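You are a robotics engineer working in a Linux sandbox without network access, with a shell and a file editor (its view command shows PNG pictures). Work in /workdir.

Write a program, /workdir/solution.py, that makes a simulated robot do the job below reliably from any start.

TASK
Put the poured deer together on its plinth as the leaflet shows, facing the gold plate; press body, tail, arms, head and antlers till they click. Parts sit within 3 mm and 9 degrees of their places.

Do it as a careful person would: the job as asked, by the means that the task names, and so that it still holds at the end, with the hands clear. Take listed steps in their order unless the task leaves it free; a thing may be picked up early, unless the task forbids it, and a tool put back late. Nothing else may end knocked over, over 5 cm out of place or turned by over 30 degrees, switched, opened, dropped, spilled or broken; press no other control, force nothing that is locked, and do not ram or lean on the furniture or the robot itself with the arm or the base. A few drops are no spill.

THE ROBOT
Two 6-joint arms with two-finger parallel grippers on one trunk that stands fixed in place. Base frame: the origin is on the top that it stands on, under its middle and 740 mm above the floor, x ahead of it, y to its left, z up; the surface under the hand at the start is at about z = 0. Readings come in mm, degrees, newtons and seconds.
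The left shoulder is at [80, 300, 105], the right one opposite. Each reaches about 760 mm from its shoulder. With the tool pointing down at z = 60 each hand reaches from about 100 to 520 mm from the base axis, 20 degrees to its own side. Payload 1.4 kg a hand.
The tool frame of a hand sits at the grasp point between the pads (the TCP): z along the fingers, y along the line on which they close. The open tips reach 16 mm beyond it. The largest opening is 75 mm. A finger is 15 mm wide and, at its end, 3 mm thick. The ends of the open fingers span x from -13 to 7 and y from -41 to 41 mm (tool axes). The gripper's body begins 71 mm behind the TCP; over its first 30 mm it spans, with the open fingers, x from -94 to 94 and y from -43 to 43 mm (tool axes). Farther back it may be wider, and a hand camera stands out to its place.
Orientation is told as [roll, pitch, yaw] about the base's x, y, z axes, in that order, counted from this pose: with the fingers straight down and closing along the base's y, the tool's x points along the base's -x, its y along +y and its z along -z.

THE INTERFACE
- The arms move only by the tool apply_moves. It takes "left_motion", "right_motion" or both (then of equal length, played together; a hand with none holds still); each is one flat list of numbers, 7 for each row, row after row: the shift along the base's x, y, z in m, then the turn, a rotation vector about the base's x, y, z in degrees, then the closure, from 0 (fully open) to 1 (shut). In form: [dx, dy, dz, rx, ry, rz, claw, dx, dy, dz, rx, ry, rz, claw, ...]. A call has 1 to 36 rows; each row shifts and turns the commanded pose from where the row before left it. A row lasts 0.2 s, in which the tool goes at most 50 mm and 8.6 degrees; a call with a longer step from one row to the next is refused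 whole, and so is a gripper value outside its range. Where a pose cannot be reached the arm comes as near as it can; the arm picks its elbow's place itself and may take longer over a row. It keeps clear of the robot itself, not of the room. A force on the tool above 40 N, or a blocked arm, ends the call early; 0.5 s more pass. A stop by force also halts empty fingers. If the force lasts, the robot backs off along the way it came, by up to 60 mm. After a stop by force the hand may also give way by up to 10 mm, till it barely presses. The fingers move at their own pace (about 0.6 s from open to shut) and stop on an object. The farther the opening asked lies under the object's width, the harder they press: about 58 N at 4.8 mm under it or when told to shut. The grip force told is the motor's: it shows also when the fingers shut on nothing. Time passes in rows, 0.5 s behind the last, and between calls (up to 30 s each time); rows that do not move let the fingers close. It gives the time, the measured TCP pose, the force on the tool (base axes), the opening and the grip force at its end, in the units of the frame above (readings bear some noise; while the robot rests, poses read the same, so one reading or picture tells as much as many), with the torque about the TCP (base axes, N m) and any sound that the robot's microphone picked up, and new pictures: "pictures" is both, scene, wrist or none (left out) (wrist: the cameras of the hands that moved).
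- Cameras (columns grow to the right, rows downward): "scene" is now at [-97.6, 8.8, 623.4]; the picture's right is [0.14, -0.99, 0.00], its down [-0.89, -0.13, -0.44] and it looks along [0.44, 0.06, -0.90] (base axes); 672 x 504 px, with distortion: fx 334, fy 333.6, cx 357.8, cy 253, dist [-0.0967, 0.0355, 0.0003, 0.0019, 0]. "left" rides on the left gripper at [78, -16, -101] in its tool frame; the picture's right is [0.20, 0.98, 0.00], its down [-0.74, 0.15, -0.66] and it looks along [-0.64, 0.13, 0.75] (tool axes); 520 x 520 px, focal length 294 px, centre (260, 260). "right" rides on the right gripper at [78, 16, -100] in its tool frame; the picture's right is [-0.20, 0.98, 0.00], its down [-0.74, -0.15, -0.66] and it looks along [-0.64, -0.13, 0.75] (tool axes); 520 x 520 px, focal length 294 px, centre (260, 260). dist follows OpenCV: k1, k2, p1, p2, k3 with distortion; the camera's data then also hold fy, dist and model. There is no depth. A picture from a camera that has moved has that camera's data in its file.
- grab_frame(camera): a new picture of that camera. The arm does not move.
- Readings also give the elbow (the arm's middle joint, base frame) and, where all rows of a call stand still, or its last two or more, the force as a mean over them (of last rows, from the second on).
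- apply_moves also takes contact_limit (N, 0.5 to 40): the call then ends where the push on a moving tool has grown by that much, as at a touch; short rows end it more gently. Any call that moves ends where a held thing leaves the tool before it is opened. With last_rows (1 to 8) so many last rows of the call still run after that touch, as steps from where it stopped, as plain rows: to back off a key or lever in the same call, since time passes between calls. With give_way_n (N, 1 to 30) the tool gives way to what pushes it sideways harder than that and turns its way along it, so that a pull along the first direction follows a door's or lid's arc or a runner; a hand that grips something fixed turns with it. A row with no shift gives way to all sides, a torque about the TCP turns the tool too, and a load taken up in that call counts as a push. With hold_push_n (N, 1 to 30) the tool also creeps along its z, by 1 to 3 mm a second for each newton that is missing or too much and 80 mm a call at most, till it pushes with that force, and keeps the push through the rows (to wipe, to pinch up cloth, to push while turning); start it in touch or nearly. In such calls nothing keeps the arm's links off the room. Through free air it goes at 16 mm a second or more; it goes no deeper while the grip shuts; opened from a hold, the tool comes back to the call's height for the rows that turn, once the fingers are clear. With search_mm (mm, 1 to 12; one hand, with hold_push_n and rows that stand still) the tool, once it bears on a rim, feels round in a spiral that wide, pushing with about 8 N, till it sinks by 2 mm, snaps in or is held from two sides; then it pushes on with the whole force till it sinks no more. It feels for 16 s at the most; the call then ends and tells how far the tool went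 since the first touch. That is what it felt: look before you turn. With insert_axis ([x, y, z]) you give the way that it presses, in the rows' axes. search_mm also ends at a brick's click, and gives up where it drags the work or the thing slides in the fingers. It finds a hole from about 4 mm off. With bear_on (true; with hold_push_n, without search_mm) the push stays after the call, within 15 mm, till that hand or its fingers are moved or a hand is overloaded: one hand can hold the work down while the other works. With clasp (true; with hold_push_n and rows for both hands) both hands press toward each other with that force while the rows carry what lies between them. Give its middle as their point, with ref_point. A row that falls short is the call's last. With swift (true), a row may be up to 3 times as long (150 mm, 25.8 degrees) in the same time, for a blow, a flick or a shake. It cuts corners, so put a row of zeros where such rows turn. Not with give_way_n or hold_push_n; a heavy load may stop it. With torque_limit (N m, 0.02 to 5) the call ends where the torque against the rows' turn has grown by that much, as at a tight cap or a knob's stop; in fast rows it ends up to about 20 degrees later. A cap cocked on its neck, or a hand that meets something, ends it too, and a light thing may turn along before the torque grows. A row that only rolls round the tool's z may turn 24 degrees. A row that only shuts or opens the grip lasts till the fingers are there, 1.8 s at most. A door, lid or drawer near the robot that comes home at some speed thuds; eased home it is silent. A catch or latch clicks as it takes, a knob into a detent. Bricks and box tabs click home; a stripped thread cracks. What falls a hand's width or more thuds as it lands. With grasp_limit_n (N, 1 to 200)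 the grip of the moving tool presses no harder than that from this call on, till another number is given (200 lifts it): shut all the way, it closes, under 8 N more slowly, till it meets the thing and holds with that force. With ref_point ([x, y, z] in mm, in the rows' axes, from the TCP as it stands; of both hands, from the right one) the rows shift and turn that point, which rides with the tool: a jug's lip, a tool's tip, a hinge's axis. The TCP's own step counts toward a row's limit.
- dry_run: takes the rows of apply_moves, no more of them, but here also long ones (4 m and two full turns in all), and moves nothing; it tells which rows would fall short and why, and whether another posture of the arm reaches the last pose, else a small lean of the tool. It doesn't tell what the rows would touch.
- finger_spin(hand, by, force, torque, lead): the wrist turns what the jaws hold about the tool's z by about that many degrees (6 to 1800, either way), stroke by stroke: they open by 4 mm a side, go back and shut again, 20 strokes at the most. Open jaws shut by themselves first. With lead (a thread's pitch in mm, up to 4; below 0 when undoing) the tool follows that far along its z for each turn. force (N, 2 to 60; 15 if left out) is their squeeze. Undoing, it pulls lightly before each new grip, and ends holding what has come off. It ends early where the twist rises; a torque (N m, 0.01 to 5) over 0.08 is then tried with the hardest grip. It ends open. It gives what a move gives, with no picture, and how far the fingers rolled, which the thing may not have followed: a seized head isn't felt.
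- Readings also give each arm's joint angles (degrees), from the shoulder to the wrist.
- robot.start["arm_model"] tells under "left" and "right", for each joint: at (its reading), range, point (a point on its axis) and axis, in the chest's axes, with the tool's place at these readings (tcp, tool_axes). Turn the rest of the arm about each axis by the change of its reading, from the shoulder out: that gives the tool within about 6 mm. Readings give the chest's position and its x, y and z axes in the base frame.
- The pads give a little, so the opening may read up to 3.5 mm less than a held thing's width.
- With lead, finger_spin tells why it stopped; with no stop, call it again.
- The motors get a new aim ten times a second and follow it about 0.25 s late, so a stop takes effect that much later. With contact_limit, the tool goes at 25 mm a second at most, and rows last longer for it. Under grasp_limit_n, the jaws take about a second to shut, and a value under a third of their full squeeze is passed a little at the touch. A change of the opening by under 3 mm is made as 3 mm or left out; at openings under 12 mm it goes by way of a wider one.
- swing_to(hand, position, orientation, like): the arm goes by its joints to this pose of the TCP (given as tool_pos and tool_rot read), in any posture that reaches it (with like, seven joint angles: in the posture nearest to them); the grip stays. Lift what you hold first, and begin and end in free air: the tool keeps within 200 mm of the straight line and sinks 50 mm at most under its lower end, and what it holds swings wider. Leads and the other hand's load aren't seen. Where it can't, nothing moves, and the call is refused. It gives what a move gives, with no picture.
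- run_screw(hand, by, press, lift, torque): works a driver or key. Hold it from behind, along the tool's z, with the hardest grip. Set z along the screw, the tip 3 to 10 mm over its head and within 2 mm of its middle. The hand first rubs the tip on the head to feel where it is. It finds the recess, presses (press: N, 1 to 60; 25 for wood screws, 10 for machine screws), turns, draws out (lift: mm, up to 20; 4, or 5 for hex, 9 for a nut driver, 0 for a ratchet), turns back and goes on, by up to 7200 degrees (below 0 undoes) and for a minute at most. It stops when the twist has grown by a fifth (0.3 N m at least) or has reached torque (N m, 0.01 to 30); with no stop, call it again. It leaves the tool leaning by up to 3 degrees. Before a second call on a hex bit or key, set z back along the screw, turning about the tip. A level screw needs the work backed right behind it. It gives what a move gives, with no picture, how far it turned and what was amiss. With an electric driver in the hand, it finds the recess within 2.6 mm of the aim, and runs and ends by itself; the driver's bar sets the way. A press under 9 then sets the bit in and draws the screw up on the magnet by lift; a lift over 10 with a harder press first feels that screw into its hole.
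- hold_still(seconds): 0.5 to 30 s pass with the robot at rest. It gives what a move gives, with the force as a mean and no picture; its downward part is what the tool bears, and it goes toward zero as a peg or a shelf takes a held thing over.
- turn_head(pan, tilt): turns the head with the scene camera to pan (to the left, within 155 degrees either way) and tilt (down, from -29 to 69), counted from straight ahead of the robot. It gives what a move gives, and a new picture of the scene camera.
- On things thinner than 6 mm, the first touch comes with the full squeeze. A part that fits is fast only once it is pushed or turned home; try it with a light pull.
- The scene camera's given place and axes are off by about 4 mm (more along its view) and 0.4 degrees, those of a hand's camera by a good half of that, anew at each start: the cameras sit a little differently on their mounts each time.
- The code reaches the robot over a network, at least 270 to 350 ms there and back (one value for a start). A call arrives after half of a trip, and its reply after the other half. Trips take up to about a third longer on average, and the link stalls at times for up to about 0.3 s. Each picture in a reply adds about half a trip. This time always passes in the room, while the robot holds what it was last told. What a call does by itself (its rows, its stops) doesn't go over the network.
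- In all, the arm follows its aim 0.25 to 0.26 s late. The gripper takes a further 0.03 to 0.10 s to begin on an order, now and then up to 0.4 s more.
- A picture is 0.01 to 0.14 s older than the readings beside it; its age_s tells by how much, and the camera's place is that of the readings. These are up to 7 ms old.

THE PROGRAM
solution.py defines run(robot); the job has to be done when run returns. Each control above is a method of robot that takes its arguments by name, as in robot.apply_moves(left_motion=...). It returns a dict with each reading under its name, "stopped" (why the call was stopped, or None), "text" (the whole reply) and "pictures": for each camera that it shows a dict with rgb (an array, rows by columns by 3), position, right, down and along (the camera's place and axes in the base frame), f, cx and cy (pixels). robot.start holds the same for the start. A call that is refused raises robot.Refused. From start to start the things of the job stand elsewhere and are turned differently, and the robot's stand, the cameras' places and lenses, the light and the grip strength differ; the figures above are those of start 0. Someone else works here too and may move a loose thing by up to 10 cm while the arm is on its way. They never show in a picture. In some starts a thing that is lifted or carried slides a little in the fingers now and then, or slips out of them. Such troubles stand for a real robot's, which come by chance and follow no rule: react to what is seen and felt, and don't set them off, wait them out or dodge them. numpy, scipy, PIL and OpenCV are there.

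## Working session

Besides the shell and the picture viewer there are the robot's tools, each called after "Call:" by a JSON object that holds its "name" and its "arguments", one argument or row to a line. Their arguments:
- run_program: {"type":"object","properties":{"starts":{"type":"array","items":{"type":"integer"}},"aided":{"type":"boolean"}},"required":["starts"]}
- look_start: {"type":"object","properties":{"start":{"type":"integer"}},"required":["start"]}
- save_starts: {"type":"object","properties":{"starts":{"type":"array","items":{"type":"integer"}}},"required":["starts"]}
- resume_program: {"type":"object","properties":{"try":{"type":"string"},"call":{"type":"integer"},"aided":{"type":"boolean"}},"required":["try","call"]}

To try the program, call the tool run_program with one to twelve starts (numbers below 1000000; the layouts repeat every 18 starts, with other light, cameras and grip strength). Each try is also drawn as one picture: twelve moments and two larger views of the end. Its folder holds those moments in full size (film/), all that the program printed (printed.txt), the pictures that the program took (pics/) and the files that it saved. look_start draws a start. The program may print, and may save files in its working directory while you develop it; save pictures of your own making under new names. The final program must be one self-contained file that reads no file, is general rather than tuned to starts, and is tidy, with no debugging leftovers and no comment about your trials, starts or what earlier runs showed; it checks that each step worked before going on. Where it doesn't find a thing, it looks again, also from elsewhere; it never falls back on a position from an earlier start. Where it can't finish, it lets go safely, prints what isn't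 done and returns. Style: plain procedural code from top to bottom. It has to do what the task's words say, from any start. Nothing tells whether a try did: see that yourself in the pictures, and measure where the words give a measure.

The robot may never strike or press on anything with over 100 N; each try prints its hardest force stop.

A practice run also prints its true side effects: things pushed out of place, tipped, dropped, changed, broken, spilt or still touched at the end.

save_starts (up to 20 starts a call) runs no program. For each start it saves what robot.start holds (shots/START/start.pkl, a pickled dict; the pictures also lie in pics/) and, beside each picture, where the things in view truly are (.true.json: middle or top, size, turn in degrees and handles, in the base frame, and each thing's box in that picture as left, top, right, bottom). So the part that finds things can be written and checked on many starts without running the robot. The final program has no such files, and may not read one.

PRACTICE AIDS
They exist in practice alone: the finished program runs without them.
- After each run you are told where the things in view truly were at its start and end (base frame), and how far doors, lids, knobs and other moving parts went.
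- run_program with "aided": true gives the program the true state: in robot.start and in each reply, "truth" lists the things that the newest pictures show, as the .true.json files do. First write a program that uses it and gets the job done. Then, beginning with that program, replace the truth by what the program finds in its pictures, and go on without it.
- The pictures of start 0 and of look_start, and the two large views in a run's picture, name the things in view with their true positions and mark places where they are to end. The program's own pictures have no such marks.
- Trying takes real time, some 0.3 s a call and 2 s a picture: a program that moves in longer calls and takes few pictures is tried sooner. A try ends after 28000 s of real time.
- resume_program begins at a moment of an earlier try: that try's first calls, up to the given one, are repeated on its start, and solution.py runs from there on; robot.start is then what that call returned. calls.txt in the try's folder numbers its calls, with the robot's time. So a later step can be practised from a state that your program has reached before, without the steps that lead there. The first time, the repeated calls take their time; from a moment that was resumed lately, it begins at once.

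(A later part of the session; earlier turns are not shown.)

```bash
cd /workdir && wc -l src/*.py dev/*.py && cat src/10_geometry.py src/15_kinematics.py src/20_shapes.py
```

```text
   119 src/10_geometry.py
   106 src/15_kinematics.py
   167 src/20_shapes.py
   195 src/30_vision.py
   250 src/40_belief.py
   124 src/50_room.py
   295 src/52_finding.py
    73 src/55_grasps.py
   302 src/60_plans.py
   182 src/70_moves.py
   368 src/75_looking.py
   263 src/80_handling.py
   142 src/90_job.py
    56 dev/ba.py
     4 dev/base.py
    40 dev/bench.py
    25 dev/carve.py
    24 dev/carve2.py
    24 dev/col.py
    13 dev/crop.py
    89 dev/debug.py
    18 dev/drop.py
    25 dev/e1.py
    17 dev/e10.py
    17 dev/e11.py
    17 dev/e12.py
    24 dev/e2.py
    23 dev/e3.py
    21 dev/e4.py
    25 dev/e5.py
    25 dev/e5b.py
    18 dev/e6.py
     7 dev/e7.py
    18 dev/e8.py
    30 dev/e9.py
     4 dev/ed.py
    14 dev/err1.py
    33 dev/err2.py
    60 dev/fing.py
    17 dev/fit1.py
    29 dev/fit2.py
     5 dev/full.py
     7 dev/hist.py
    19 dev/k1.py
    37 dev/lib0.py
    23 dev/logs.py
    19 dev/mkr.py
    18 dev/mont.py
    29 dev/mv0.py
    21 dev/r1.py
    11 dev/r2.py
    40 dev/shapes.py
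     9 dev/show.py
    39 dev/sim.py
    29 dev/stats.py
    19 dev/t1.py
    18 dev/t10.py
     5 dev/t11.py
    12 dev/t12.py
    32 dev/t13.py
    10 dev/t14.py
    16 dev/t15.py
    19 dev/t2.py
    13 dev/t3.py
     5 dev/t4.py
    44 dev/t5.py
    13 dev/t6.py
     8 dev/t7.py
     9 dev/t8.py
     9 dev/t9.py
    30 dev/tfall.py
    14 dev/tfind.py
    13 dev/tile.py
    50 dev/util.py
    22 dev/why.py
  3970 total
import re
from copy import deepcopy
from functools import cache, lru_cache
from itertools import product

import cv2
import numpy as np
from scipy.ndimage import map_coordinates
from scipy.sparse.csgraph import dijkstra
from scipy.spatial import ConvexHull
from scipy.spatial.transform import Rotation

# ---------------------------------------------------------------- geometry
# Lengths are in mm and angles in degrees. A pose is a 4 x 4 matrix.

UP = np.array([0.0, 0.0, 1.0])


def unit(v):
    return np.asarray(v, float) / np.linalg.norm(v)


def turn(vector):
    """The rotation matrix of a rotation vector."""
    return cv2.Rodrigues(np.radians(np.asarray(vector, float)))[0]


def turn_vector(R):
    return Rotation.from_matrix(R[:3, :3]).as_rotvec(degrees=True)


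def frame(at=(0, 0, 0), R=np.eye(3)):
    T = np.eye(4)
    T[:3, :3], T[:3, 3] = R, at
    return T


def standing(x, y, z=0.0, yaw=0.0):
    return frame((x, y, z), turn((0, 0, yaw)))


def inverse(T):
    return frame(-T[:3, :3].T @ T[:3, 3], T[:3, :3].T)


def apply(T, points):
    return np.asarray(points, float) @ T[:3, :3].T + T[:3, 3]


def nudged(T, step):
    """T shifted by step[:3] and turned about its own origin by step[3:], in the outer axes."""
    T = T.copy()
    T[..., :3, 3] += step[:3]
    T[..., :3, :3] = turn(step[3:6]) @ T[..., :3, :3]
    return T


def raised(T, height):
    return frame((0, 0, height)) @ T


def backed(T, length):
    return T @ frame((0, 0, -length))


def difference(A, B):
    """The step that nudges B onto A."""
    return np.r_[A[:3, 3] - B[:3, 3], turn_vector(A[:3, :3] @ B[:3, :3].T)]


def heading(v):
    return np.degrees(np.arctan2(v[1], v[0]))


def wrapped(angle):
    return (angle + 180) % 360 - 180


def angle_between(a, b):
    return np.degrees(np.arccos(np.clip(unit(a) @ unit(b), -1, 1)))


# ---------------------------------------------------------------- convex solids


def ring(z, a, b=None, at=(0, 0), n=48):
    t = np.arange(n) * 2 * np.pi / n
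    return np.c_[at[0] + a * np.cos(t), at[1] + (b or a) * np.sin(t), np.full(n, z)]


def loft(*rings, at=(0, 0), n=48):
    """A solid through level ellipses, each given as (z, half width[, half depth])."""
    return np.vstack([ring(*r, at=at, n=n) for r in rings])


def egg(centre, radii, lean=(0, 0, 0), lowest=-88):
    t = np.radians(np.linspace(lowest, 88, 17))
    ball = loft(*zip(np.sin(t), np.cos(t)), n=24)
    return (ball * radii) @ turn(lean).T + centre


def oblong(z, a, b, at=(0, 0)):
    return np.array([(at[0] + i * a, at[1] + j * b, z) for i, j in ((1, 1), (-1, 1), (-1, -1), (1, -1))])


def block(*levels, at=(0, 0)):
    """A solid through level rectangles, each given as (z, half width, half depth)."""
    return np.vstack([oblong(*level, at=at) for level in levels])


def make_shape(solids, marks=()):
    """solids: (colour, corners) of convex pieces; marks: (colour, outline) of spots that face upward."""
    pieces, first = [], 0
    for is_solid, group in ((True, solids), (False, marks)):
        for colour, corners in group:
            planes = np.unique(ConvexHull(corners).equations.round(4), axis=0) if is_solid else None
            pieces.append({"colour": colour, "index": np.arange(first, first + len(corners)), "planes": planes})
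            first += len(corners)
    return {"pieces": pieces, "corners": np.vstack([c for _, c in (*solids, *marks)])}
# ---------------------------------------------------------------- the robot's arms

HANDS = ("left", "right")
SIDE = {"left": 1, "right": -1}
FINGERS_DOWN = np.diag([-1.0, 1.0, -1.0])
SHOULDER_OUT, UPPER_ARM, FOREARM, FOREARM_BEND, WRIST_LINK = 20.1, 264.0, 252.0, 13.73, 73.6
WRIST_IN_TOOL = np.array([-44.0, 0.0, -166.5])
JOINT_LOW = np.array([-100.0, -70, 26, -88, 22, -118])
JOINT_HIGH = np.array([125.0, 100, 163, 88, 158, 118])
JOINT_SPRINGS = np.radians([80, 80, 80, 10, 10, 10])  # N m for each degree that a joint lags behind its command
MOST_LAG = 15.5
PARKED = np.array([-55.0, -25, 100, 60, 90, 0])


def other(hand):
    return "right" if hand == "left" else "left"


def arm_base(hand):
    return np.array([60.0, 300.0 * SIDE[hand], 105.0])


def about(axis, degrees):
    """Rotation matrices about x, y or z (0, 1, 2), for one angle or an array of them."""
    c, s = np.cos(np.radians(degrees)), np.sin(np.radians(degrees))
    R = np.zeros(np.shape(degrees) + (3, 3))
    i, j = (axis + 1) % 3, (axis + 2) % 3
    R[..., axis, axis], R[..., i, i], R[..., j, j], R[..., j, i], R[..., i, j] = 1, c, c, s, -s
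    return R


def tool_axes(azimuth, tilt):
    """Fingers tilted from straight down toward the azimuth, with the camera on the side away from it."""
    return about(2, azimuth) @ about(1, -tilt) @ FINGERS_DOWN


def arm_points(hand, q):
    """Shoulder, elbow, end of the forearm and wrist, and the tool's pose, at the joint angles q[..., 6]."""
    q1, q2, q3, q4, q5, q6 = np.moveaxis(q, -1, 0)
    plane = about(2, -SIDE[hand] * q1)
    link = plane @ about(1, q2 + q3 + q4 - 180)
    shoulder = arm_base(hand) + SHOULDER_OUT * plane[..., 0]
    elbow = shoulder + UPPER_ARM * (plane @ about(1, q2))[..., 2]
    forearm_end = elbow + FOREARM * (plane @ about(1, q2 + q3 - FOREARM_BEND))[..., 2]
    wrist = forearm_end - WRIST_LINK * link[..., 2]
    T = np.zeros(np.shape(q1) + (4, 4))
    T[..., :3, :3] = link @ about(0, SIDE[hand] * (q5 - 90)) @ about(2, SIDE[hand] * q6) @ FINGERS_DOWN
    T[..., :3, 3] = wrist - T[..., :3, :3] @ WRIST_IN_TOOL
    T[..., 3, 3] = 1
    return np.stack([shoulder, elbow, forearm_end, wrist], -2), T


def tool_at(hand, q):
    return arm_points(hand, q)[1]


def joints_for(hand, T):
    """The joint angles for the tool poses T[..., 4, 4]; poses out of reach get an elbow angle out of range."""
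    wrist = T[..., :3, 3] + T[..., :3, :3] @ WRIST_IN_TOOL - arm_base(hand)
    swing = np.degrees(np.arctan2(wrist[..., 1], wrist[..., 0]))
    M = about(2, -swing) @ T[..., :3, :3] @ FINGERS_DOWN
    pitch = np.arctan2(M[..., 0, 2], M[..., 2, 2])
    sideways = -np.degrees(np.arcsin(np.clip(M[..., 1, 2], -1, 1)))
    roll = np.degrees(np.arctan2(M[..., 1, 0], M[..., 1, 1]))
    out = np.hypot(wrist[..., 0], wrist[..., 1]) - SHOULDER_OUT + WRIST_LINK * np.sin(pitch)
    high = wrist[..., 2] + WRIST_LINK * np.cos(pitch)
    cosine = (out ** 2 + high ** 2 - UPPER_ARM ** 2 - FOREARM ** 2) / (2 * UPPER_ARM * FOREARM)
    bend = np.arccos(np.clip(cosine, -1, 1))
    q2 = np.degrees(np.arctan2(out, high) - np.arctan2(FOREARM * np.sin(bend), UPPER_ARM + FOREARM * np.cos(bend)))
    q3 = np.degrees(bend) + FOREARM_BEND - 100 * np.maximum(cosine - 1, 0)
    side = SIDE[hand]
    return np.stack([-side * swing, q2, q3, np.degrees(pitch) + 180 - q2 - q3, 90 + side * sideways, side * roll], -1)


def joint_room(q):
    """How far the joints are from their stops, from a straight elbow, and from folding the hand onto the upper arm."""
    points, T = arm_points("left", q)
    upper, camera = points[..., 1, :] - points[..., 0, :], T[..., :3, :] @ (83, -17, -109, 1) - points[..., 0, :]
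    along = np.clip((camera * upper).sum(-1, keepdims=True) / UPPER_ARM ** 2, 0, 1)
    fold = q[..., 2] + q[..., 3] + 0.7 * np.maximum(q[..., 2] - 145, 0) + 0.25 * np.maximum(np.abs(q[..., 4] - 90) - 35, 0)
    folded = np.minimum(204 - fold, (np.linalg.norm(camera - along * upper, axis=-1) - 63) / 2)
    return np.minimum(np.minimum(q - JOINT_LOW, JOINT_HIGH - q).min(-1), folded)


def gravity_load(hand, q):
    """Roughly the torques (N m) that the arm's own weight puts on joints 2 to 5."""
    (shoulder, elbow, forearm_end, wrist), T = arm_points(hand, q)
    masses = ((1.4, (shoulder + elbow) / 2), (1.0, (elbow + forearm_end) / 2), (0.8, wrist), (0.7, wrist + 90 * T[:3, 2]))
    across = about(2, -SIDE[hand] * q[0])[:, 1]
    axes = (across, across, across, SIDE[hand] * np.cross(across, unit(forearm_end - wrist)))
    return np.array([sum(0.0098 * m * np.cross(UP, at - joint) @ axes[i] for m, at in masses[i:])
                     for i, joint in enumerate((shoulder, elbow, forearm_end, wrist))])


def push_torques(hand, q, point):
    """The joints' torques (N m) for each newton with which the tool presses straight down at a point of its frame."""
    rows = np.stack([tool_at(hand, q + step)[..., 2, :] for step in np.vstack([np.zeros(6), 0.01 * np.eye(6)])])
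    heights = (rows[..., :3] * point).sum(-1) + rows[..., 3]
    return np.moveaxis(heights[0] - heights[1:], 0, -1) / np.radians(0.01) / 1000


def hardest_push(hand, q, point):
    """The force (N) at which a joint lags too far behind its command, or that command meets its stop."""
    lag = push_torques(hand, q, point) / JOINT_SPRINGS
    allowed = np.minimum(np.where(lag > 0, JOINT_HIGH - q, q - JOINT_LOW), MOST_LAG)
    return (allowed / (np.abs(lag) + 1e-6)).min(-1)
# ---------------------------------------------------------------- the deer kit
# In each part's frame z is up, the deer's front is toward -y, and the face it sits on is at z = 0.

PEG = block((0, 2.5, 5), (-7, 2.5, 5), (-9, 1.2, 3.7))
BOTH = (-1, 1)
POSTS, POST_HEIGHT = (-84, -42, 0, 42, 84), 44
COLLAR_OVER = frame((0, 0, 12), turn((0, 180, 0)))
LEAFLET_RIM = np.array([(-210, -96, 0), (210, -96, 0), (210, 55, 265), (-210, 55, 265)], float)


def plinth_shape():
    pins = [("steel", loft((13.6, 3), (63, 3), (64.8, 1.4), at=(17 * s, 0), n=16)) for s in BOTH]
    return make_shape([("black", loft((0, 53), (11.5, 53), (13.6, 50.9), n=96)), *pins],
                      [("brass", oblong(14.1, 16, 5.4, (0, -40.6)))])


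def leg_shape():
    return make_shape([("purple", loft((0, 13.9), (2.1, 15.5), (21.2, 14.8), (36, 13.05)))], [("hole", ring(36, 3.3, n=16))])


def body_shape():
    trunk = loft((0, 30.8, 21.6), (7.1, 35.25, 24.7), (16.2, 36, 25.3), (33.4, 34.7, 24.3), (49, 32, 22.3))
    key = block((60.5, 6.1, 3.85), (71, 6.1, 3.85), (73, 4.4, 2.15))
    return make_shape(
        [("teal", trunk), ("teal", loft((49, 9.1), (60.5, 9.1), n=24)), ("teal", key),
         ("teal", block((4.7, 8.9, 6), (15.85, 8.9, 6), at=(0, 30))), (None, egg((0, -24.6, 22), (10.5, 1.4, 8)))],
        [("hole", oblong(49, 2.65, 5.2, (24 * s, 0))) for s in BOTH] + [("hole", oblong(15.85, 5.1, 2.7, (0, 30)))])


def head_shape():
    skull = loft((0, 18.2, 11.2), (4.8, 26.2, 18.4), (13.1, 31.3, 21.9), (27.35, 31.95, 22.3), (40.6, 28.2, 19.7), (46, 23.1, 16))
    ears = [("pink", egg((36.8 * s, 2, 34.5), (10.9, 4.5, 5.5), (0, -27 * s, 0))) for s in BOTH]
    eyes = [("hole", egg((13.2 * s, -20, 29.7), (2.3, 1.3, 3.1))) for s in BOTH]
    face = [("white", egg((0, -20.75, 15.7), (12, 9.3, 8.7))), ("hole", egg((0, -29.5, 18.9), (3.8, 1.7, 2.9)))]
    return make_shape([("pink", skull), *ears, *eyes, *face], [("hole", oblong(46, 2.65, 5.15, (13 * s, 0))) for s in BOTH])


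def collar_shape():
    return make_shape([("red", loft((0, 15.8), (12, 15.8))), ("brass", egg((0, -19.6, 6.2), (5.2,) * 3))])


def tail_shape():
    return make_shape([("white", egg((0, 3.8, 9), (9.1, 8.1, 13), lowest=-43.8)), ("white", PEG @ turn((0, 0, 90)).T)])


def arm_shape(colour):
    shoulder = egg((6.3, 0, 0), (13.1, 9.85, 11), lowest=0)
    limb = egg((20.6, 0, -12.5), (8.8, 9.4, 22.3), (0, -14.8, 0))
    return make_shape([(colour, solid) for solid in (shoulder, limb, PEG)])


def antler_shape(colour):
    tines = [egg((x, 0, z), (4.1, 4.1, length), (0, lean, 0))
             for x, z, length, lean in ((5.2, 25.3, 19.4, 14.1), (12.7, 23.3, 10.7, 61.4), (1.1, 33.9, 8.3, -34.5))]
    return make_shape([(colour, solid) for solid in (loft((0, 7), (8, 7), (11, 4.35), n=24), *tines, PEG)])


def rack_shape():
    posts = [("wood", block((6, 9, 9), (POST_HEIGHT, 9, 9), at=(x, 0))) for x in POSTS]
    return make_shape([("wood", block((0, 105, 35), (6, 105, 35))), *posts],
                      [("hole", oblong(POST_HEIGHT, 5.2, 2.7, (x, 0))) for x in POSTS])


def leaflet_shape():
    rims = [np.linspace(LEAFLET_RIM, np.roll(LEAFLET_RIM, -1, 0), 12).reshape(-1, 3) + behind for behind in (0, (0, 9, 0))]
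    return make_shape([(None, np.vstack(rims))])


SHAPES = {
    "plinth": plinth_shape(), "rack": rack_shape(), "leaflet": leaflet_shape(),
    "first leg": leg_shape(), "second leg": leg_shape(), "body": body_shape(), "tail": tail_shape(),
    "orange arm": arm_shape("orange"), "green arm": arm_shape("green"), "collar": collar_shape(), "head": head_shape(),
    "gold antler": antler_shape("gold"), "blue antler": antler_shape("blue"),
}

# The leaflet's steps in their order: each part, what takes it, and its place on that.
PLACES = {
    "first leg": ("plinth", standing(-17, 0, 13.6)),
    "second leg": ("plinth", standing(17, 0, 13.6)),
    "body": ("plinth", standing(0, 0, 50.7)),
    "tail": ("body", standing(0, 30, 15.85)),
    "orange arm": ("body", standing(24, 0, 49)),
    "green arm": ("body", standing(-24, 0, 49, 180)),
    "collar": ("body", standing(0, 0, 49)),
    "head": ("body", standing(0, 0, 61)),
    "gold antler": ("head", standing(13, 0, 46)),
    "blue antler": ("head", standing(-13, 0, 46, 180)),
}

# How far above its place each kind of part first meets what takes it, and where the catch stops those that click.
MOUTH = {"leg": 51.2, "body": 14.1, "tail": 9, "arm": 9, "collar": 24, "head": 12, "antler": 9}
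CATCH = {"body": 2.5, "tail": 2.5, "arm": 2.5, "head": 7.5, "antler": 2.5}
PEGGED = ("tail", "arm", "antler")

# The ways in which each kind of thing can rest on the table, told by its direction that then points up.
RESTS = {
    "leg": [UP, (1, 0, 0.05), -UP],
    "body": [UP, (0, 1, 0), (0, -1, 0.35), (1, 0, 0), (-1, 0, 0)],
    "tail": [(0, 1, 0.1), (0, -1, 0.4), (1, 0, 0.3), (-1, 0, 0.3)],
    "arm": [(-0.13, 1, -0.08), (-0.13, -1, -0.08)],
    "collar": [UP],
    "head": [UP, (0, -1, 0), -UP, (0, 1, -0.5), (0, 1, 0.7)],
    "antler": [(0, 1, 0.1), (0, -1, 0.1)],
}


def kind_of(name):
    return name.split()[-1]


def colour_of(name):
    return SHAPES[name]["pieces"][0]["colour"]


def middle_of(name, pose):
    corners = apply(pose, SHAPES[name]["corners"])
    return (corners.min(0) + corners.max(0)) / 2


def rest_pose(name, up):
    """A thing resting on the table over the origin, with its direction up pointing upward."""
    T = frame(R=Rotation.align_vectors([UP], [unit(up)])[0].as_matrix())
    return frame((*-middle_of(name, T)[:2], -apply(T, SHAPES[name]["corners"])[:, 2].min())) @ T


def post_poses(name):
    """The poses in which a part with a peg can stand in the rack."""
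    return [standing(x, 0, POST_HEIGHT, yaw) for x in POSTS for yaw in ((0, 180) if name == "tail" else (90, -90))]


# ---------------------------------------------------------------- the gripper

# Cuts across a finger, in the tool's frame: z, front x, back x, and inner and outer y counted from the pad.
FINGER_CUTS = np.array([
    (16.2, 2.0, -2.0, 0, 1.7), (15.2, 4.65, -4.4, 0, 2.75), (6.7, 5.2, -12.65, 0, 4.3), (-9.3, 4.95, -26.9, 0.55, 7.05),
    (-24.3, 5.8, -40.6, 1.65, 12.2), (-37.3, 5.45, -53.1, 2.45, 18.1), (-49.3, 7.4, -82.6, 3.15, 22), (-64, 8, -94, 3.15, 25)])


def finger_shape(side):
    cuts = [[(x, side * y, z) for x in (front, back) for y in (inner, outer)] for z, front, back, inner, outer in FINGER_CUTS]
    return make_shape([("black", np.array(a + b)) for a, b in zip(cuts, cuts[1:])])


def finger_balls():
    balls = []
    for z in (14.8, 11, 6.5, 1.5, -4, -10, -17, -25, -34, -45, -56):
        front, back, inner, outer = (np.interp(-z, -FINGER_CUTS[:, 0], column) for column in FINGER_CUTS.T[1:])
        radius = (outer - inner) / 2
        for x in np.linspace(front - radius, back + radius, min(6, int((front - back) / 4.5) + 1)):
            balls.append((x, inner + radius, z, radius))
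    return np.array(balls)


FINGERS = {side: finger_shape(side) for side in BOTH}
PALM = make_shape([(None, block((-54, 52, 46), (-100, 52, 46), at=(-44, 0)))])
FINGER_BALLS = finger_balls()
ON_FINGERS = 2 * len(FINGER_BALLS)
WRIST = make_shape([(None, block((-58, 54, 48), (-86, 54, 48), at=(-44, 0))), (None, loft((-86, 48), (-215, 48), at=(-44, 0), n=12)),
                    (None, block((-88, 55, 36), (-135, 55, 36), at=(50, 0)))])


def hand_balls(hand, width):
    """Balls (x, y, z, radius) that fill the gripper and its camera, in the tool's frame."""
    fingers = [(FINGER_BALLS + (0, width / 2, 0, 0)) * (1, side, 1, 1) for side in BOTH]
    palm = [(x, y, -70, 16) for x in (-82, -56, -30, -5) for y in (-33, -11, 11, 33)]
    camera = [(x, -SIDE[hand] * (x + 44) / 7.6, x / 5 - 126, radius) for x, radius in ((12, 9), (32, 9), (52, 9), (83, 18))]
    return np.vstack([*fingers, palm, camera, [(-44, 0, z, 42) for z in (-105, -135, -166)]])
```

```bash
cd /workdir && cat src/30_vision.py src/40_belief.py
```

```text
# ---------------------------------------------------------------- pictures

# Hue, its tolerance, and the saturations at which a pixel begins to count and counts fully.
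TINTS = {
    "red": (-2, 14, 0.30, 0.55),
    "orange": (35, 17, 0.30, 0.60),
    "gold": (41, 14, 0.42, 0.65),
    "brass": (44, 20, 0.16, 0.34),
    "wood": (34, 11, 0.14, 0.28),
    "green": (118, 36, 0.07, 0.20),
    "teal": (184, 26, 0.06, 0.17),
    "blue": (230, 16, 0.25, 0.50),
    "purple": (269, 24, 0.08, 0.22),
    "pink": (-28, 24, 0.05, 0.15),
}


def make_view(picture):
    """A camera's picture, balanced so that the table comes out neutral and about 1 bright."""
    rgb = picture["rgb"].astype(np.float32) + 4
    some = rgb[::4, ::4].reshape(-1, 3)
    plain = some[(some.max(1) < 1.45 * some.min(1)) & (some.mean(1) > 90) & (some.max(1) < 250)]
    if len(plain) < 50:
        plain = some
    level = plain.mean(1, keepdims=True)
    rgb /= (np.median(plain / level, axis=0) * np.median(level)).astype(np.float32)
    broad = cv2.medianBlur(np.clip(rgb[::8, ::8].mean(2) * 128, 0, 255).astype(np.uint8), 15)
    broad = cv2.GaussianBlur(np.maximum(broad / np.float32(128), 1), (0, 0), 3)
    rgb /= cv2.resize(broad, rgb.shape[1::-1])[..., None]
    axes = np.array([picture["right"], picture["down"], picture["along"]], float).T
    return {
        "rgb": rgb,
        "pose": frame(picture["position"], Rotation.from_matrix(axes).as_matrix()),
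        "focal": np.array([picture["f"], picture.get("fy", picture["f"])]),
        "centre": np.array([picture["cx"], picture["cy"]]) - 0.5,
        "dist": picture.get("dist"),
    }


def project(view, points):
    """Pixels of points that are given in the camera's frame."""
    p = points[..., :2] / np.maximum(points[..., 2:], 1.0)
    if view["dist"] is not None:
        k1, k2, p1, p2, k3 = view["dist"]
        x, y = np.moveaxis(np.clip(p, -1.6, 1.6), -1, 0)
        r2 = x * x + y * y
        k = 1 + r2 * (k1 + r2 * (k2 + r2 * k3))
        p = np.stack([x * k + 2 * p1 * x * y + p2 * (r2 + 2 * x * x), y * k + p1 * (r2 + 2 * y * y) + 2 * p2 * x * y], -1)
    return p * view["focal"] + view["centre"]


def pixel_ray(view, pixel):
    (fx, fy), (cx, cy) = view["focal"], view["centre"]
    K = np.array([[fx, 0, cx], [0, fy, cy], [0, 0, 1]])
    x, y = cv2.undistortPoints(np.array([[pixel]], float), K, view["dist"])[0, 0]
    return view["pose"][:3, :3] @ unit((x, y, 1))


def pixel_at_height(view, pixel, z):
    eye, ray = view["pose"][:3, 3], pixel_ray(view, pixel)
    return eye + ray * (z - eye[2]) / min(ray[2], -1e-3)


def likeness(rgb, colour):
    """How much each pixel has the colour, from 0 to 1."""
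    r, g, b = np.moveaxis(rgb, -1, 0)
    top = np.maximum(np.maximum(r, g), b)
    x, y = r - (g + b) / 2, (g - b) * 0.866
    saturation = np.hypot(x, y) / (top + 0.05)
    if colour in ("black", "hole"):
        return np.clip((0.85 - top) / 0.3, 0, 1) * (1 if colour == "hole" else np.clip(4 - 10 * saturation, 0, 1))
    if colour == "white":
        return np.clip((top - 0.6) / 0.8, 0, 1) * np.clip(2.2 - 10 * saturation, 0, 1)
    hue, tolerance, faint, full = TINTS[colour]
    off = np.abs(wrapped(np.degrees(np.arctan2(y, x)) - hue))
    return np.clip((saturation - faint) / (full - faint), 0, 1) * np.clip(3 - 2 * off / tolerance, 0, 1)


def sample(image, pixels):
    pixels = pixels.astype(np.float32)
    return cv2.remap(image, pixels[..., 0], pixels[..., 1], cv2.INTER_CUBIC, borderMode=cv2.BORDER_REPLICATE)


# ---------------------------------------------------------------- outlines of known shapes


def ray_span(planes, eye, points):
    """Where the rays from eye (0) through points (1) enter and leave a convex solid."""
    height = planes[:, :3] @ eye + planes[:, 3]
    slope = (points - eye) @ planes[:, :3].T
    t = -height / np.where(np.abs(slope) < 1e-9, 1e-9, slope)
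    return np.where(slope < 0, t, 0).max(1), np.where(slope >= 0, t, 1e9).min(1)


def outlines(view, things, spacing=2.5):
    """The visible outline points of things, each given as (shape, pose in the camera's frame)."""
    size = np.array(view["rgb"].shape[1::-1])
    rows, covers = [], []
    for number, (shape, T) in enumerate(things):
        in_camera = apply(T, shape["corners"])
        pixels = project(view, in_camera)
        for piece in shape["pieces"]:
            index = piece["index"]
            low, high = pixels[index].min(0), pixels[index].max(0)
            if in_camera[index, 2].min() < 10 or (high < 0).any() or (low > size).any():
                continue
            if piece["planes"] is not None:
                covers.append((number, piece, inverse(T), low - 4, high + 4))
            elif T[:3, 2] @ unit(in_camera[index[0]]) > -0.2:
                continue
            if piece["colour"] is None:
                continue
            a = index[cv2.convexHull(pixels[index].astype(np.float32), returnPoints=False)[:, 0]]
            b = np.roll(a, -1)
            side = pixels[b] - pixels[a]
            length = np.linalg.norm(side, axis=1) + 1e-9
            end = np.cumsum(length)
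            along = np.arange(spacing / 2, end[-1], max(spacing, end[-1] / 160))
            k = np.searchsorted(end, along)
            share = 1 - (end[k] - along) / length[k]
            point = in_camera[a[k]] + (in_camera[b[k]] - in_camera[a[k]]) * share[:, None]
            normal = side[k, ::-1] * (1, -1) / length[k, None]
            rows.append((np.full(len(k), number), np.full(len(k), id(piece)), np.full(len(k), piece["colour"], "U8"),
                         a[k], b[k], share, point, normal))
    if not rows:
        return None
    names = ("thing", "piece", "colour", "a", "b", "share", "point", "normal")
    line = {name: np.concatenate(column) for name, column in zip(names, zip(*rows))}
    pixel = line["pixel"] = project(view, line["point"])
    keep = ((pixel > 3) & (pixel < size - 4)).all(1)
    outward = np.c_[line["normal"], np.zeros(len(pixel))] * line["point"][:, 2:] / view["focal"][0]
    for number, piece, back, low, high in covers:
        near = np.flatnonzero(keep & ((pixel > low) & (pixel < high)).all(1) & (line["piece"] != id(piece)))
        if not len(near):
            continue
        for offset in (-1.5, 2.0):
            enter, leave = ray_span(piece["planes"], back[:3, 3], apply(back, line["point"][near] + offset * outward[near]))
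            in_front = enter < np.where(line["colour"][near] == "hole", 0.96, 0.99)
            keep[near[(enter < leave) & (in_front | (offset > 0) & (line["colour"][near] == piece["colour"]))]] = False
    return {name: column[keep] for name, column in line.items()} if keep.any() else None


def edge_scores(view, line, reach):
    """How well each spot along each outline point's normal does as that edge."""
    steps = np.arange(-reach - 3, reach + 3.01, 0.5)
    rgb = sample(view["rgb"], line["pixel"][:, None] + line["normal"][:, None] * steps[None, :, None])
    change = rgb[:, 7:-5] - rgb[:, 5:-7]
    grey = change.mean(2)
    strength = np.sqrt(grey ** 2 + 1.5 * ((change - grey[..., None]) ** 2).sum(2))
    fitness = np.full(strength.shape, 0.6)
    for colour in set(line["colour"]) - {"steel"}:
        rows = line["colour"] == colour
        like = likeness(rgb[rows], colour)
        inside, outside = (like[:, 1:-11] + like[:, 3:-9]) / 2, (like[:, 9:-3] + like[:, 11:-1]) / 2
        fitness[rows] = np.clip(inside - outside, 0, 1)
        if colour == "white":
            grey_inside = likeness(rgb[rows] / (rgb[rows].max(2, keepdims=True) + 0.05) * 1.5, colour)
            fitness[rows] = np.maximum(fitness[rows], 0.6 * grey_inside[:, 2:-10])
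        if colour == "hole":
            strength[rows] = np.maximum(grey[rows], 0)
            fitness[rows] = inside * (1 - outside / 2)
    return steps[6:-6], strength, fitness


def find_edges(view, line, reach):
    """For each outline point: how far along its normal the edge lies, and how sure that is."""
    steps, strength, fitness = edge_scores(view, line, reach)
    peak = np.zeros(strength.shape, bool)
    peak[:, 1:-1] = (strength[:, 1:-1] >= strength[:, :-2]) & (strength[:, 1:-1] > strength[:, 2:])
    score = peak * np.sqrt(np.minimum(strength, 0.5)) * fitness * np.minimum(strength / 0.08, 1)
    best = np.clip((score * np.exp(-0.7 * (steps / reach) ** 2)).argmax(1), 1, len(steps) - 2)
    rows = np.arange(len(best))
    before, at, after = (strength[rows, best + i] for i in (-1, 0, 1))
    fine = np.clip((after - before) / (2 * np.maximum(2 * at - before - after, 1e-6)), -0.5, 0.5)
    return steps[best] + 0.5 * fine, np.clip(score[rows, best] / 0.25, 0, 1)


def best_shift(view, line, radius):
    """The shift in pixels that lays the outline best on its colours, and how well it fits there (0 to 1)."""
    margin = radius + 6
    low = np.floor(line["pixel"].min(0)).astype(int) - 4
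    size = np.ceil(line["pixel"].max(0)).astype(int) + 5 - low
    padded = cv2.copyMakeBorder(view["rgb"], *[margin] * 4, cv2.BORDER_CONSTANT, value=(1, 1, 1))
    (x, y), (width, height) = low + margin - radius, size + 2 * radius
    window = padded[y:y + height, x:x + width]
    score = np.zeros((2 * radius + 1,) * 2, np.float32)
    for colour in set(line["colour"]) - {"steel"}:
        rows = line["colour"] == colour
        stencil = np.zeros(size[::-1], np.float32)
        for offset in (-2.5, -1.2, 1.2, 2.5):
            x, y = np.round(line["pixel"][rows] + offset * line["normal"][rows] - low).astype(int).T
            np.add.at(stencil, (y, x), -0.5 * np.sign(offset))
        score += cv2.matchTemplate(likeness(window, colour).astype(np.float32), stencil, cv2.TM_CCORR)
    _, best, _, at = cv2.minMaxLoc(score)
    return np.array(at) - radius, best / max((line["colour"] != "steel").sum(), 1)
# ---------------------------------------------------------------- what the robot believes
# One Kalman filter holds the errors of both arms and the poses of all things. Each thing's
# pose is kept relative to what carries it: the table, the plinth, the rack or a hand.

BASE, ZEROS, SAG, MOUNT, WOBBLE = slice(0, 6), slice(6, 12), slice(12, 16), slice(16, 22), slice(22, 28)
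ARM_DOUBT = np.r_[6, 6, 4, 0.8, 0.8, 0.8, 1, 1, 1, 2.5, 2.5, 2, 0.03, 0.06, 0.3, 0.5,
                  2.2, 2.2, 2.2, 0.3, 0.3, 0.3, 0.6, 0.6, 0.5, 0.12, 0.12, 0.12]
USUAL_SAG = (0.045, 0.05, 0.5, 0.9)
WIDE_SEARCH = 6

things = {}
hands = {}
belief = {}


def start_belief(reply):
    things.clear()
    slots = np.arange(2 * len(ARM_DOUBT) + 6 * len(SHAPES))
    belief["mean"], belief["cov"] = np.zeros(len(slots)), np.eye(len(slots))
    for number, hand in enumerate(HANDS):
        slot = slots[number * len(ARM_DOUBT):][:len(ARM_DOUBT)]
        read = read_pose(reply, hand)
        mount = inverse(read) @ make_view(reply["pictures"][hand])["pose"]
        hands[hand] = {"slot": slot, "read": read, "looked": read, "mount": mount,
                       "width": reply[hand + "_grip_width"], "closure": 0.0}
        belief["mean"][slot[SAG]] = USUAL_SAG
        belief["cov"][slot, slot] = ARM_DOUBT ** 2
    belief["slots"] = dict(zip(SHAPES, slots[2 * len(ARM_DOUBT):].reshape(-1, 6)))
    belief["clicks"] = 0


def copy_of_belief():
    return deepcopy((things, hands, belief))


def return_to(copy):
    for now, then in zip((things, hands, belief), deepcopy(copy)):
        now.clear()
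        now.update(then)


def read_pose(reply, hand):
    R = Rotation.from_euler("xyz", reply[hand + "_tool_rot"], degrees=True).as_matrix()
    return frame(reply[hand + "_tool_pos"], R @ FINGERS_DOWN)


def bent_joints(hand, q, error):
    return error[ZEROS] + np.r_[0, error[SAG] * gravity_load(hand, q), 0]


def base_error(hand, error):
    return nudged(frame(arm_base(hand)), error[BASE]) @ frame(-arm_base(hand))


def true_tool(hand, x):
    """Where the tool is, given where it is read and the arm's errors."""
    error = x[hands[hand]["slot"]]
    q = joints_for(hand, hands[hand]["read"])
    return nudged(base_error(hand, error) @ tool_at(hand, q + bent_joints(hand, q, error)), error[WOBBLE])


def arm_error(hand):
    return belief["mean"][hands[hand]["slot"]]


def joints_at(hand, T):
    """The true joint angles at which the tool truly is at T[..., 4, 4]."""
    return joints_for(hand, inverse(base_error(hand, arm_error(hand))) @ nudged(T, -arm_error(hand)[WOBBLE]))


def reading_at(hand, q):
    """The pose that is read when the joints truly are at q."""
    return tool_at(hand, q - bent_joints(hand, q - bent_joints(hand, q, arm_error(hand)), arm_error(hand)))


def pose_of(name, x=None):
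    """The pose of a thing, of a hand's tool, or of a hand's camera, which is named (hand, "camera")."""
    x = belief["mean"] if x is None else x
    if name is None:
        return np.eye(4)
    if name in HANDS:
        return true_tool(name, x)
    if isinstance(name, tuple):
        hand = hands[name[0]]
        return true_tool(name[0], x) @ nudged(hand["mount"], x[hand["slot"]][MOUNT])
    return pose_of(things[name]["on"], x) @ nudged(things[name]["pose"], x[belief["slots"][name]])


def poses_without(*names):
    return {name: pose_of(name) for name in things if name not in names}


def bottom_of(name):
    """The thing that carries the named one and is carried by no other thing."""
    return bottom_of(things[name]["on"]) if things[name]["on"] in things else name


def slots_of(name):
    if name is None:
        return np.zeros(0, int)
    if name in HANDS or isinstance(name, tuple):
        return hands[name if name in HANDS else name[0]]["slot"]
    return np.r_[belief["slots"][name], slots_of(things[name]["on"])]


def pose_slopes(name):
    """How the pose changes with each entry of the belief: shift and turn about the base frame's origin."""
    if name in things:
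        slopes = pose_slopes(things[name]["on"])
        varied = belief["slots"][name]
    else:
        slopes = np.zeros((6, len(belief["mean"])))
        varied = slots_of(name)
    back = inverse(pose_of(name))
    for i in varied:
        x = belief["mean"].copy()
        x[i] += 0.01
        D = pose_of(name, x) @ back
        slopes[:, i] = np.r_[D[:3, 3], D[2, 1], D[0, 2], D[1, 0]] / 0.01
    return slopes


def place_thing(name, on, pose, doubt):
    """Forget what was known of a thing and put it at pose on its carrier."""
    things[name] = {**things.get(name, {}), "on": on, "pose": pose}
    slot = belief["slots"][name]
    belief["mean"][slot] = belief["cov"][slot] = belief["cov"][:, slot] = 0
    belief["cov"][slot, slot] = np.square(doubt)


def add_doubt(name, doubt):
    slot = belief["slots"][name]
    belief["cov"][slot, slot] += np.square(doubt)


def fade_wobble(hand):
    """What the model of the arm leaves unexplained changes as the arm moves on."""
    step = difference(hands[hand]["read"], hands[hand]["looked"])
    kept = 0.97 * np.exp(-np.linalg.norm(step * (1, 1, 1, 3, 3, 3)) / 150)
    slot = hands[hand]["slot"][WOBBLE]
    belief["mean"][slot] *= kept
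    belief["cov"][slot] *= kept
    belief["cov"][:, slot] *= kept
    belief["cov"][slot, slot] += (1 - kept ** 2) * ARM_DOUBT[WOBBLE] ** 2
    hands[hand]["looked"] = hands[hand]["read"]


def fingers_of(hand):
    """Shape, carrier and pose on it of a hand's fingers."""
    return [(FINGERS[side], hand, frame((0, side * hands[hand]["width"] / 2, 0))) for side in BOTH] + [(PALM, hand, np.eye(4))]


def seen_outlines(hand, view, names):
    """The outlines, in a hand's picture, of the named things and of the fingers, with everything else hiding them."""
    back = inverse(pose_of((hand, "camera")))
    items = [(SHAPES[name], name, np.eye(4)) for name in things] + fingers_of(hand) + fingers_of(other(hand))
    poses = {name: back @ pose_of(name) for name in (*things, *HANDS)}
    line = outlines(view, [(shape, poses[name] @ T) for shape, name, T in items])
    if line is None:
        return {}
    owner = np.array([name for _, name, _ in items])[line["thing"]]
    owner[(owner == hand) & (apply(inverse(poses[hand]), line["point"])[:, 2] < -40)] = ""
    return {name: {key: column[owner == name] for key, column in line.items()}
            for name in names if (owner == name).sum() >= 12}


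def pixel_slopes(hand, view, points, directions, slopes):
    """How the pixels of points (camera frame) move along directions; slopes is the thing's less the camera's."""
    camera = pose_of((hand, "camera"))
    pull = np.c_[directions, -(directions * points[:, :2]).sum(1) / points[:, 2]] * view["focal"][0] / points[:, 2:]
    pull = pull @ camera[:3, :3].T
    return np.c_[pull, np.cross(apply(camera, points), pull)] @ slopes


def absorb(prior, rows, misses):
    """Set the belief to the prior, corrected by measurements that are scaled to unit noise."""
    mean, cov = prior
    A, b = np.vstack(rows), np.concatenate(misses)
    root = np.linalg.cholesky(cov + 1e-9 * np.eye(len(mean)))
    B = A @ root
    gain = root @ np.linalg.inv(np.eye(len(mean)) + B.T @ B)
    belief["mean"] = mean + gain @ (B.T @ (b + A @ (belief["mean"] - mean)))
    belief["cov"] = gain @ root.T


def match_roughly(hand, view, name, slopes):
    """Where a thing's place in the picture is in doubt, find it by its colours and pull the belief there.

    Gives the share of its outline that has to be met then: more after a wide search, and None where that could mislead.
    """
    line = seen_outlines(hand, view, [name]).get(name)
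    if line is None:
        return None
    middle = line["point"].mean(0)
    A = pixel_slopes(hand, view, np.tile(middle, (2, 1)), np.eye(2), slopes)
    spread = np.sqrt(np.linalg.eigvalsh(A @ belief["cov"] @ A.T).max())
    wide = spread * middle[2] / view["focal"][0] > WIDE_SEARCH and name in things and things[name]["on"] != hand
    if wide:
        pixels = project(view, apply(inverse(pose_of((hand, "camera"))) @ pose_of(name), SHAPES[name]["corners"]))
        if np.abs(pixels / view["centre"] - 1).max() > 1.1:
            return None
    if spread > 1.5:
        shift, fit = best_shift(view, line, int(min(3 * spread + 4, 90)))
        if fit > 0.25:
            absorb((belief["mean"], belief["cov"]), [A / 2], [shift / 2])
    return 0.58 if wide else 0.45


def match_edges(views, pairs, slopes, prior):
    """Fit the belief to the edges in the pictures. Tells, for pairs of a hand and a thing, which outline points were met."""
    for reach in (7, 5, 4, 3, 2, 2):
        rows, misses, met = [], [], {}
        for hand, view in views.items():
            for name, line in seen_outlines(hand, view, [name for seer, name in pairs if seer == hand]).items():
                offset, sure = find_edges(view, line, reach)
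                weight = np.sqrt(sure / (1 + (offset / max(0.6, reach / 3)) ** 2))
                A = pixel_slopes(hand, view, line["point"], line["normal"], slopes[name] - slopes[hand, "camera"])
                A, b = A * weight[:, None], offset * weight
                # Blur makes a whole outline look a little fat or lean, which must not count as depth.
                damping = (1 - 1 / np.sqrt(1 + 0.3 ** 2 * weight @ weight)) / max(weight @ weight, 1e-9)
                rows.append(A - damping * np.outer(weight, weight @ A))
                misses.append(b - damping * weight * (weight @ b))
                met[hand, name] = (sure > 0.3) & (np.abs(offset) < 1.2)
        if not rows:
            break
        absorb(prior, rows, misses)
    return met


def take_in(views, names):
    """Update the belief from hand pictures. Gives what match_edges gives, for the named things that were found."""
    for hand in views:
        fade_wobble(hand)
    prior = belief["mean"].copy(), belief["cov"].copy()
    slopes = {name: pose_slopes(name) for name in (*names, *[(hand, "camera") for hand in views])}
    sizes = {(hand, name): len(line["pixel"]) for hand, view in views.items() for name, line in seen_outlines(hand, view, names).items()}
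    pairs = sorted(sizes, key=lambda pair: (pair[1] == "rack", -sizes[pair]))
    while True:
        needed = {(hand, name): match_roughly(hand, views[hand], name, slopes[name] - slopes[hand, "camera"]) for hand, name in pairs}
        met = match_edges(views, [pair for pair in pairs if needed[pair]], slopes, prior)
        missed = [pair for pair in met if met[pair].mean() < needed[pair]]
        if not missed:
            break
        pairs.remove(min(missed, key=lambda pair: met[pair].mean()))
        belief["mean"], belief["cov"] = prior[0].copy(), prior[1].copy()
    for name in things:
        slot = belief["slots"][name]
        things[name]["pose"] = nudged(things[name]["pose"], belief["mean"][slot])
        belief["mean"][slot] = 0
    return met
```

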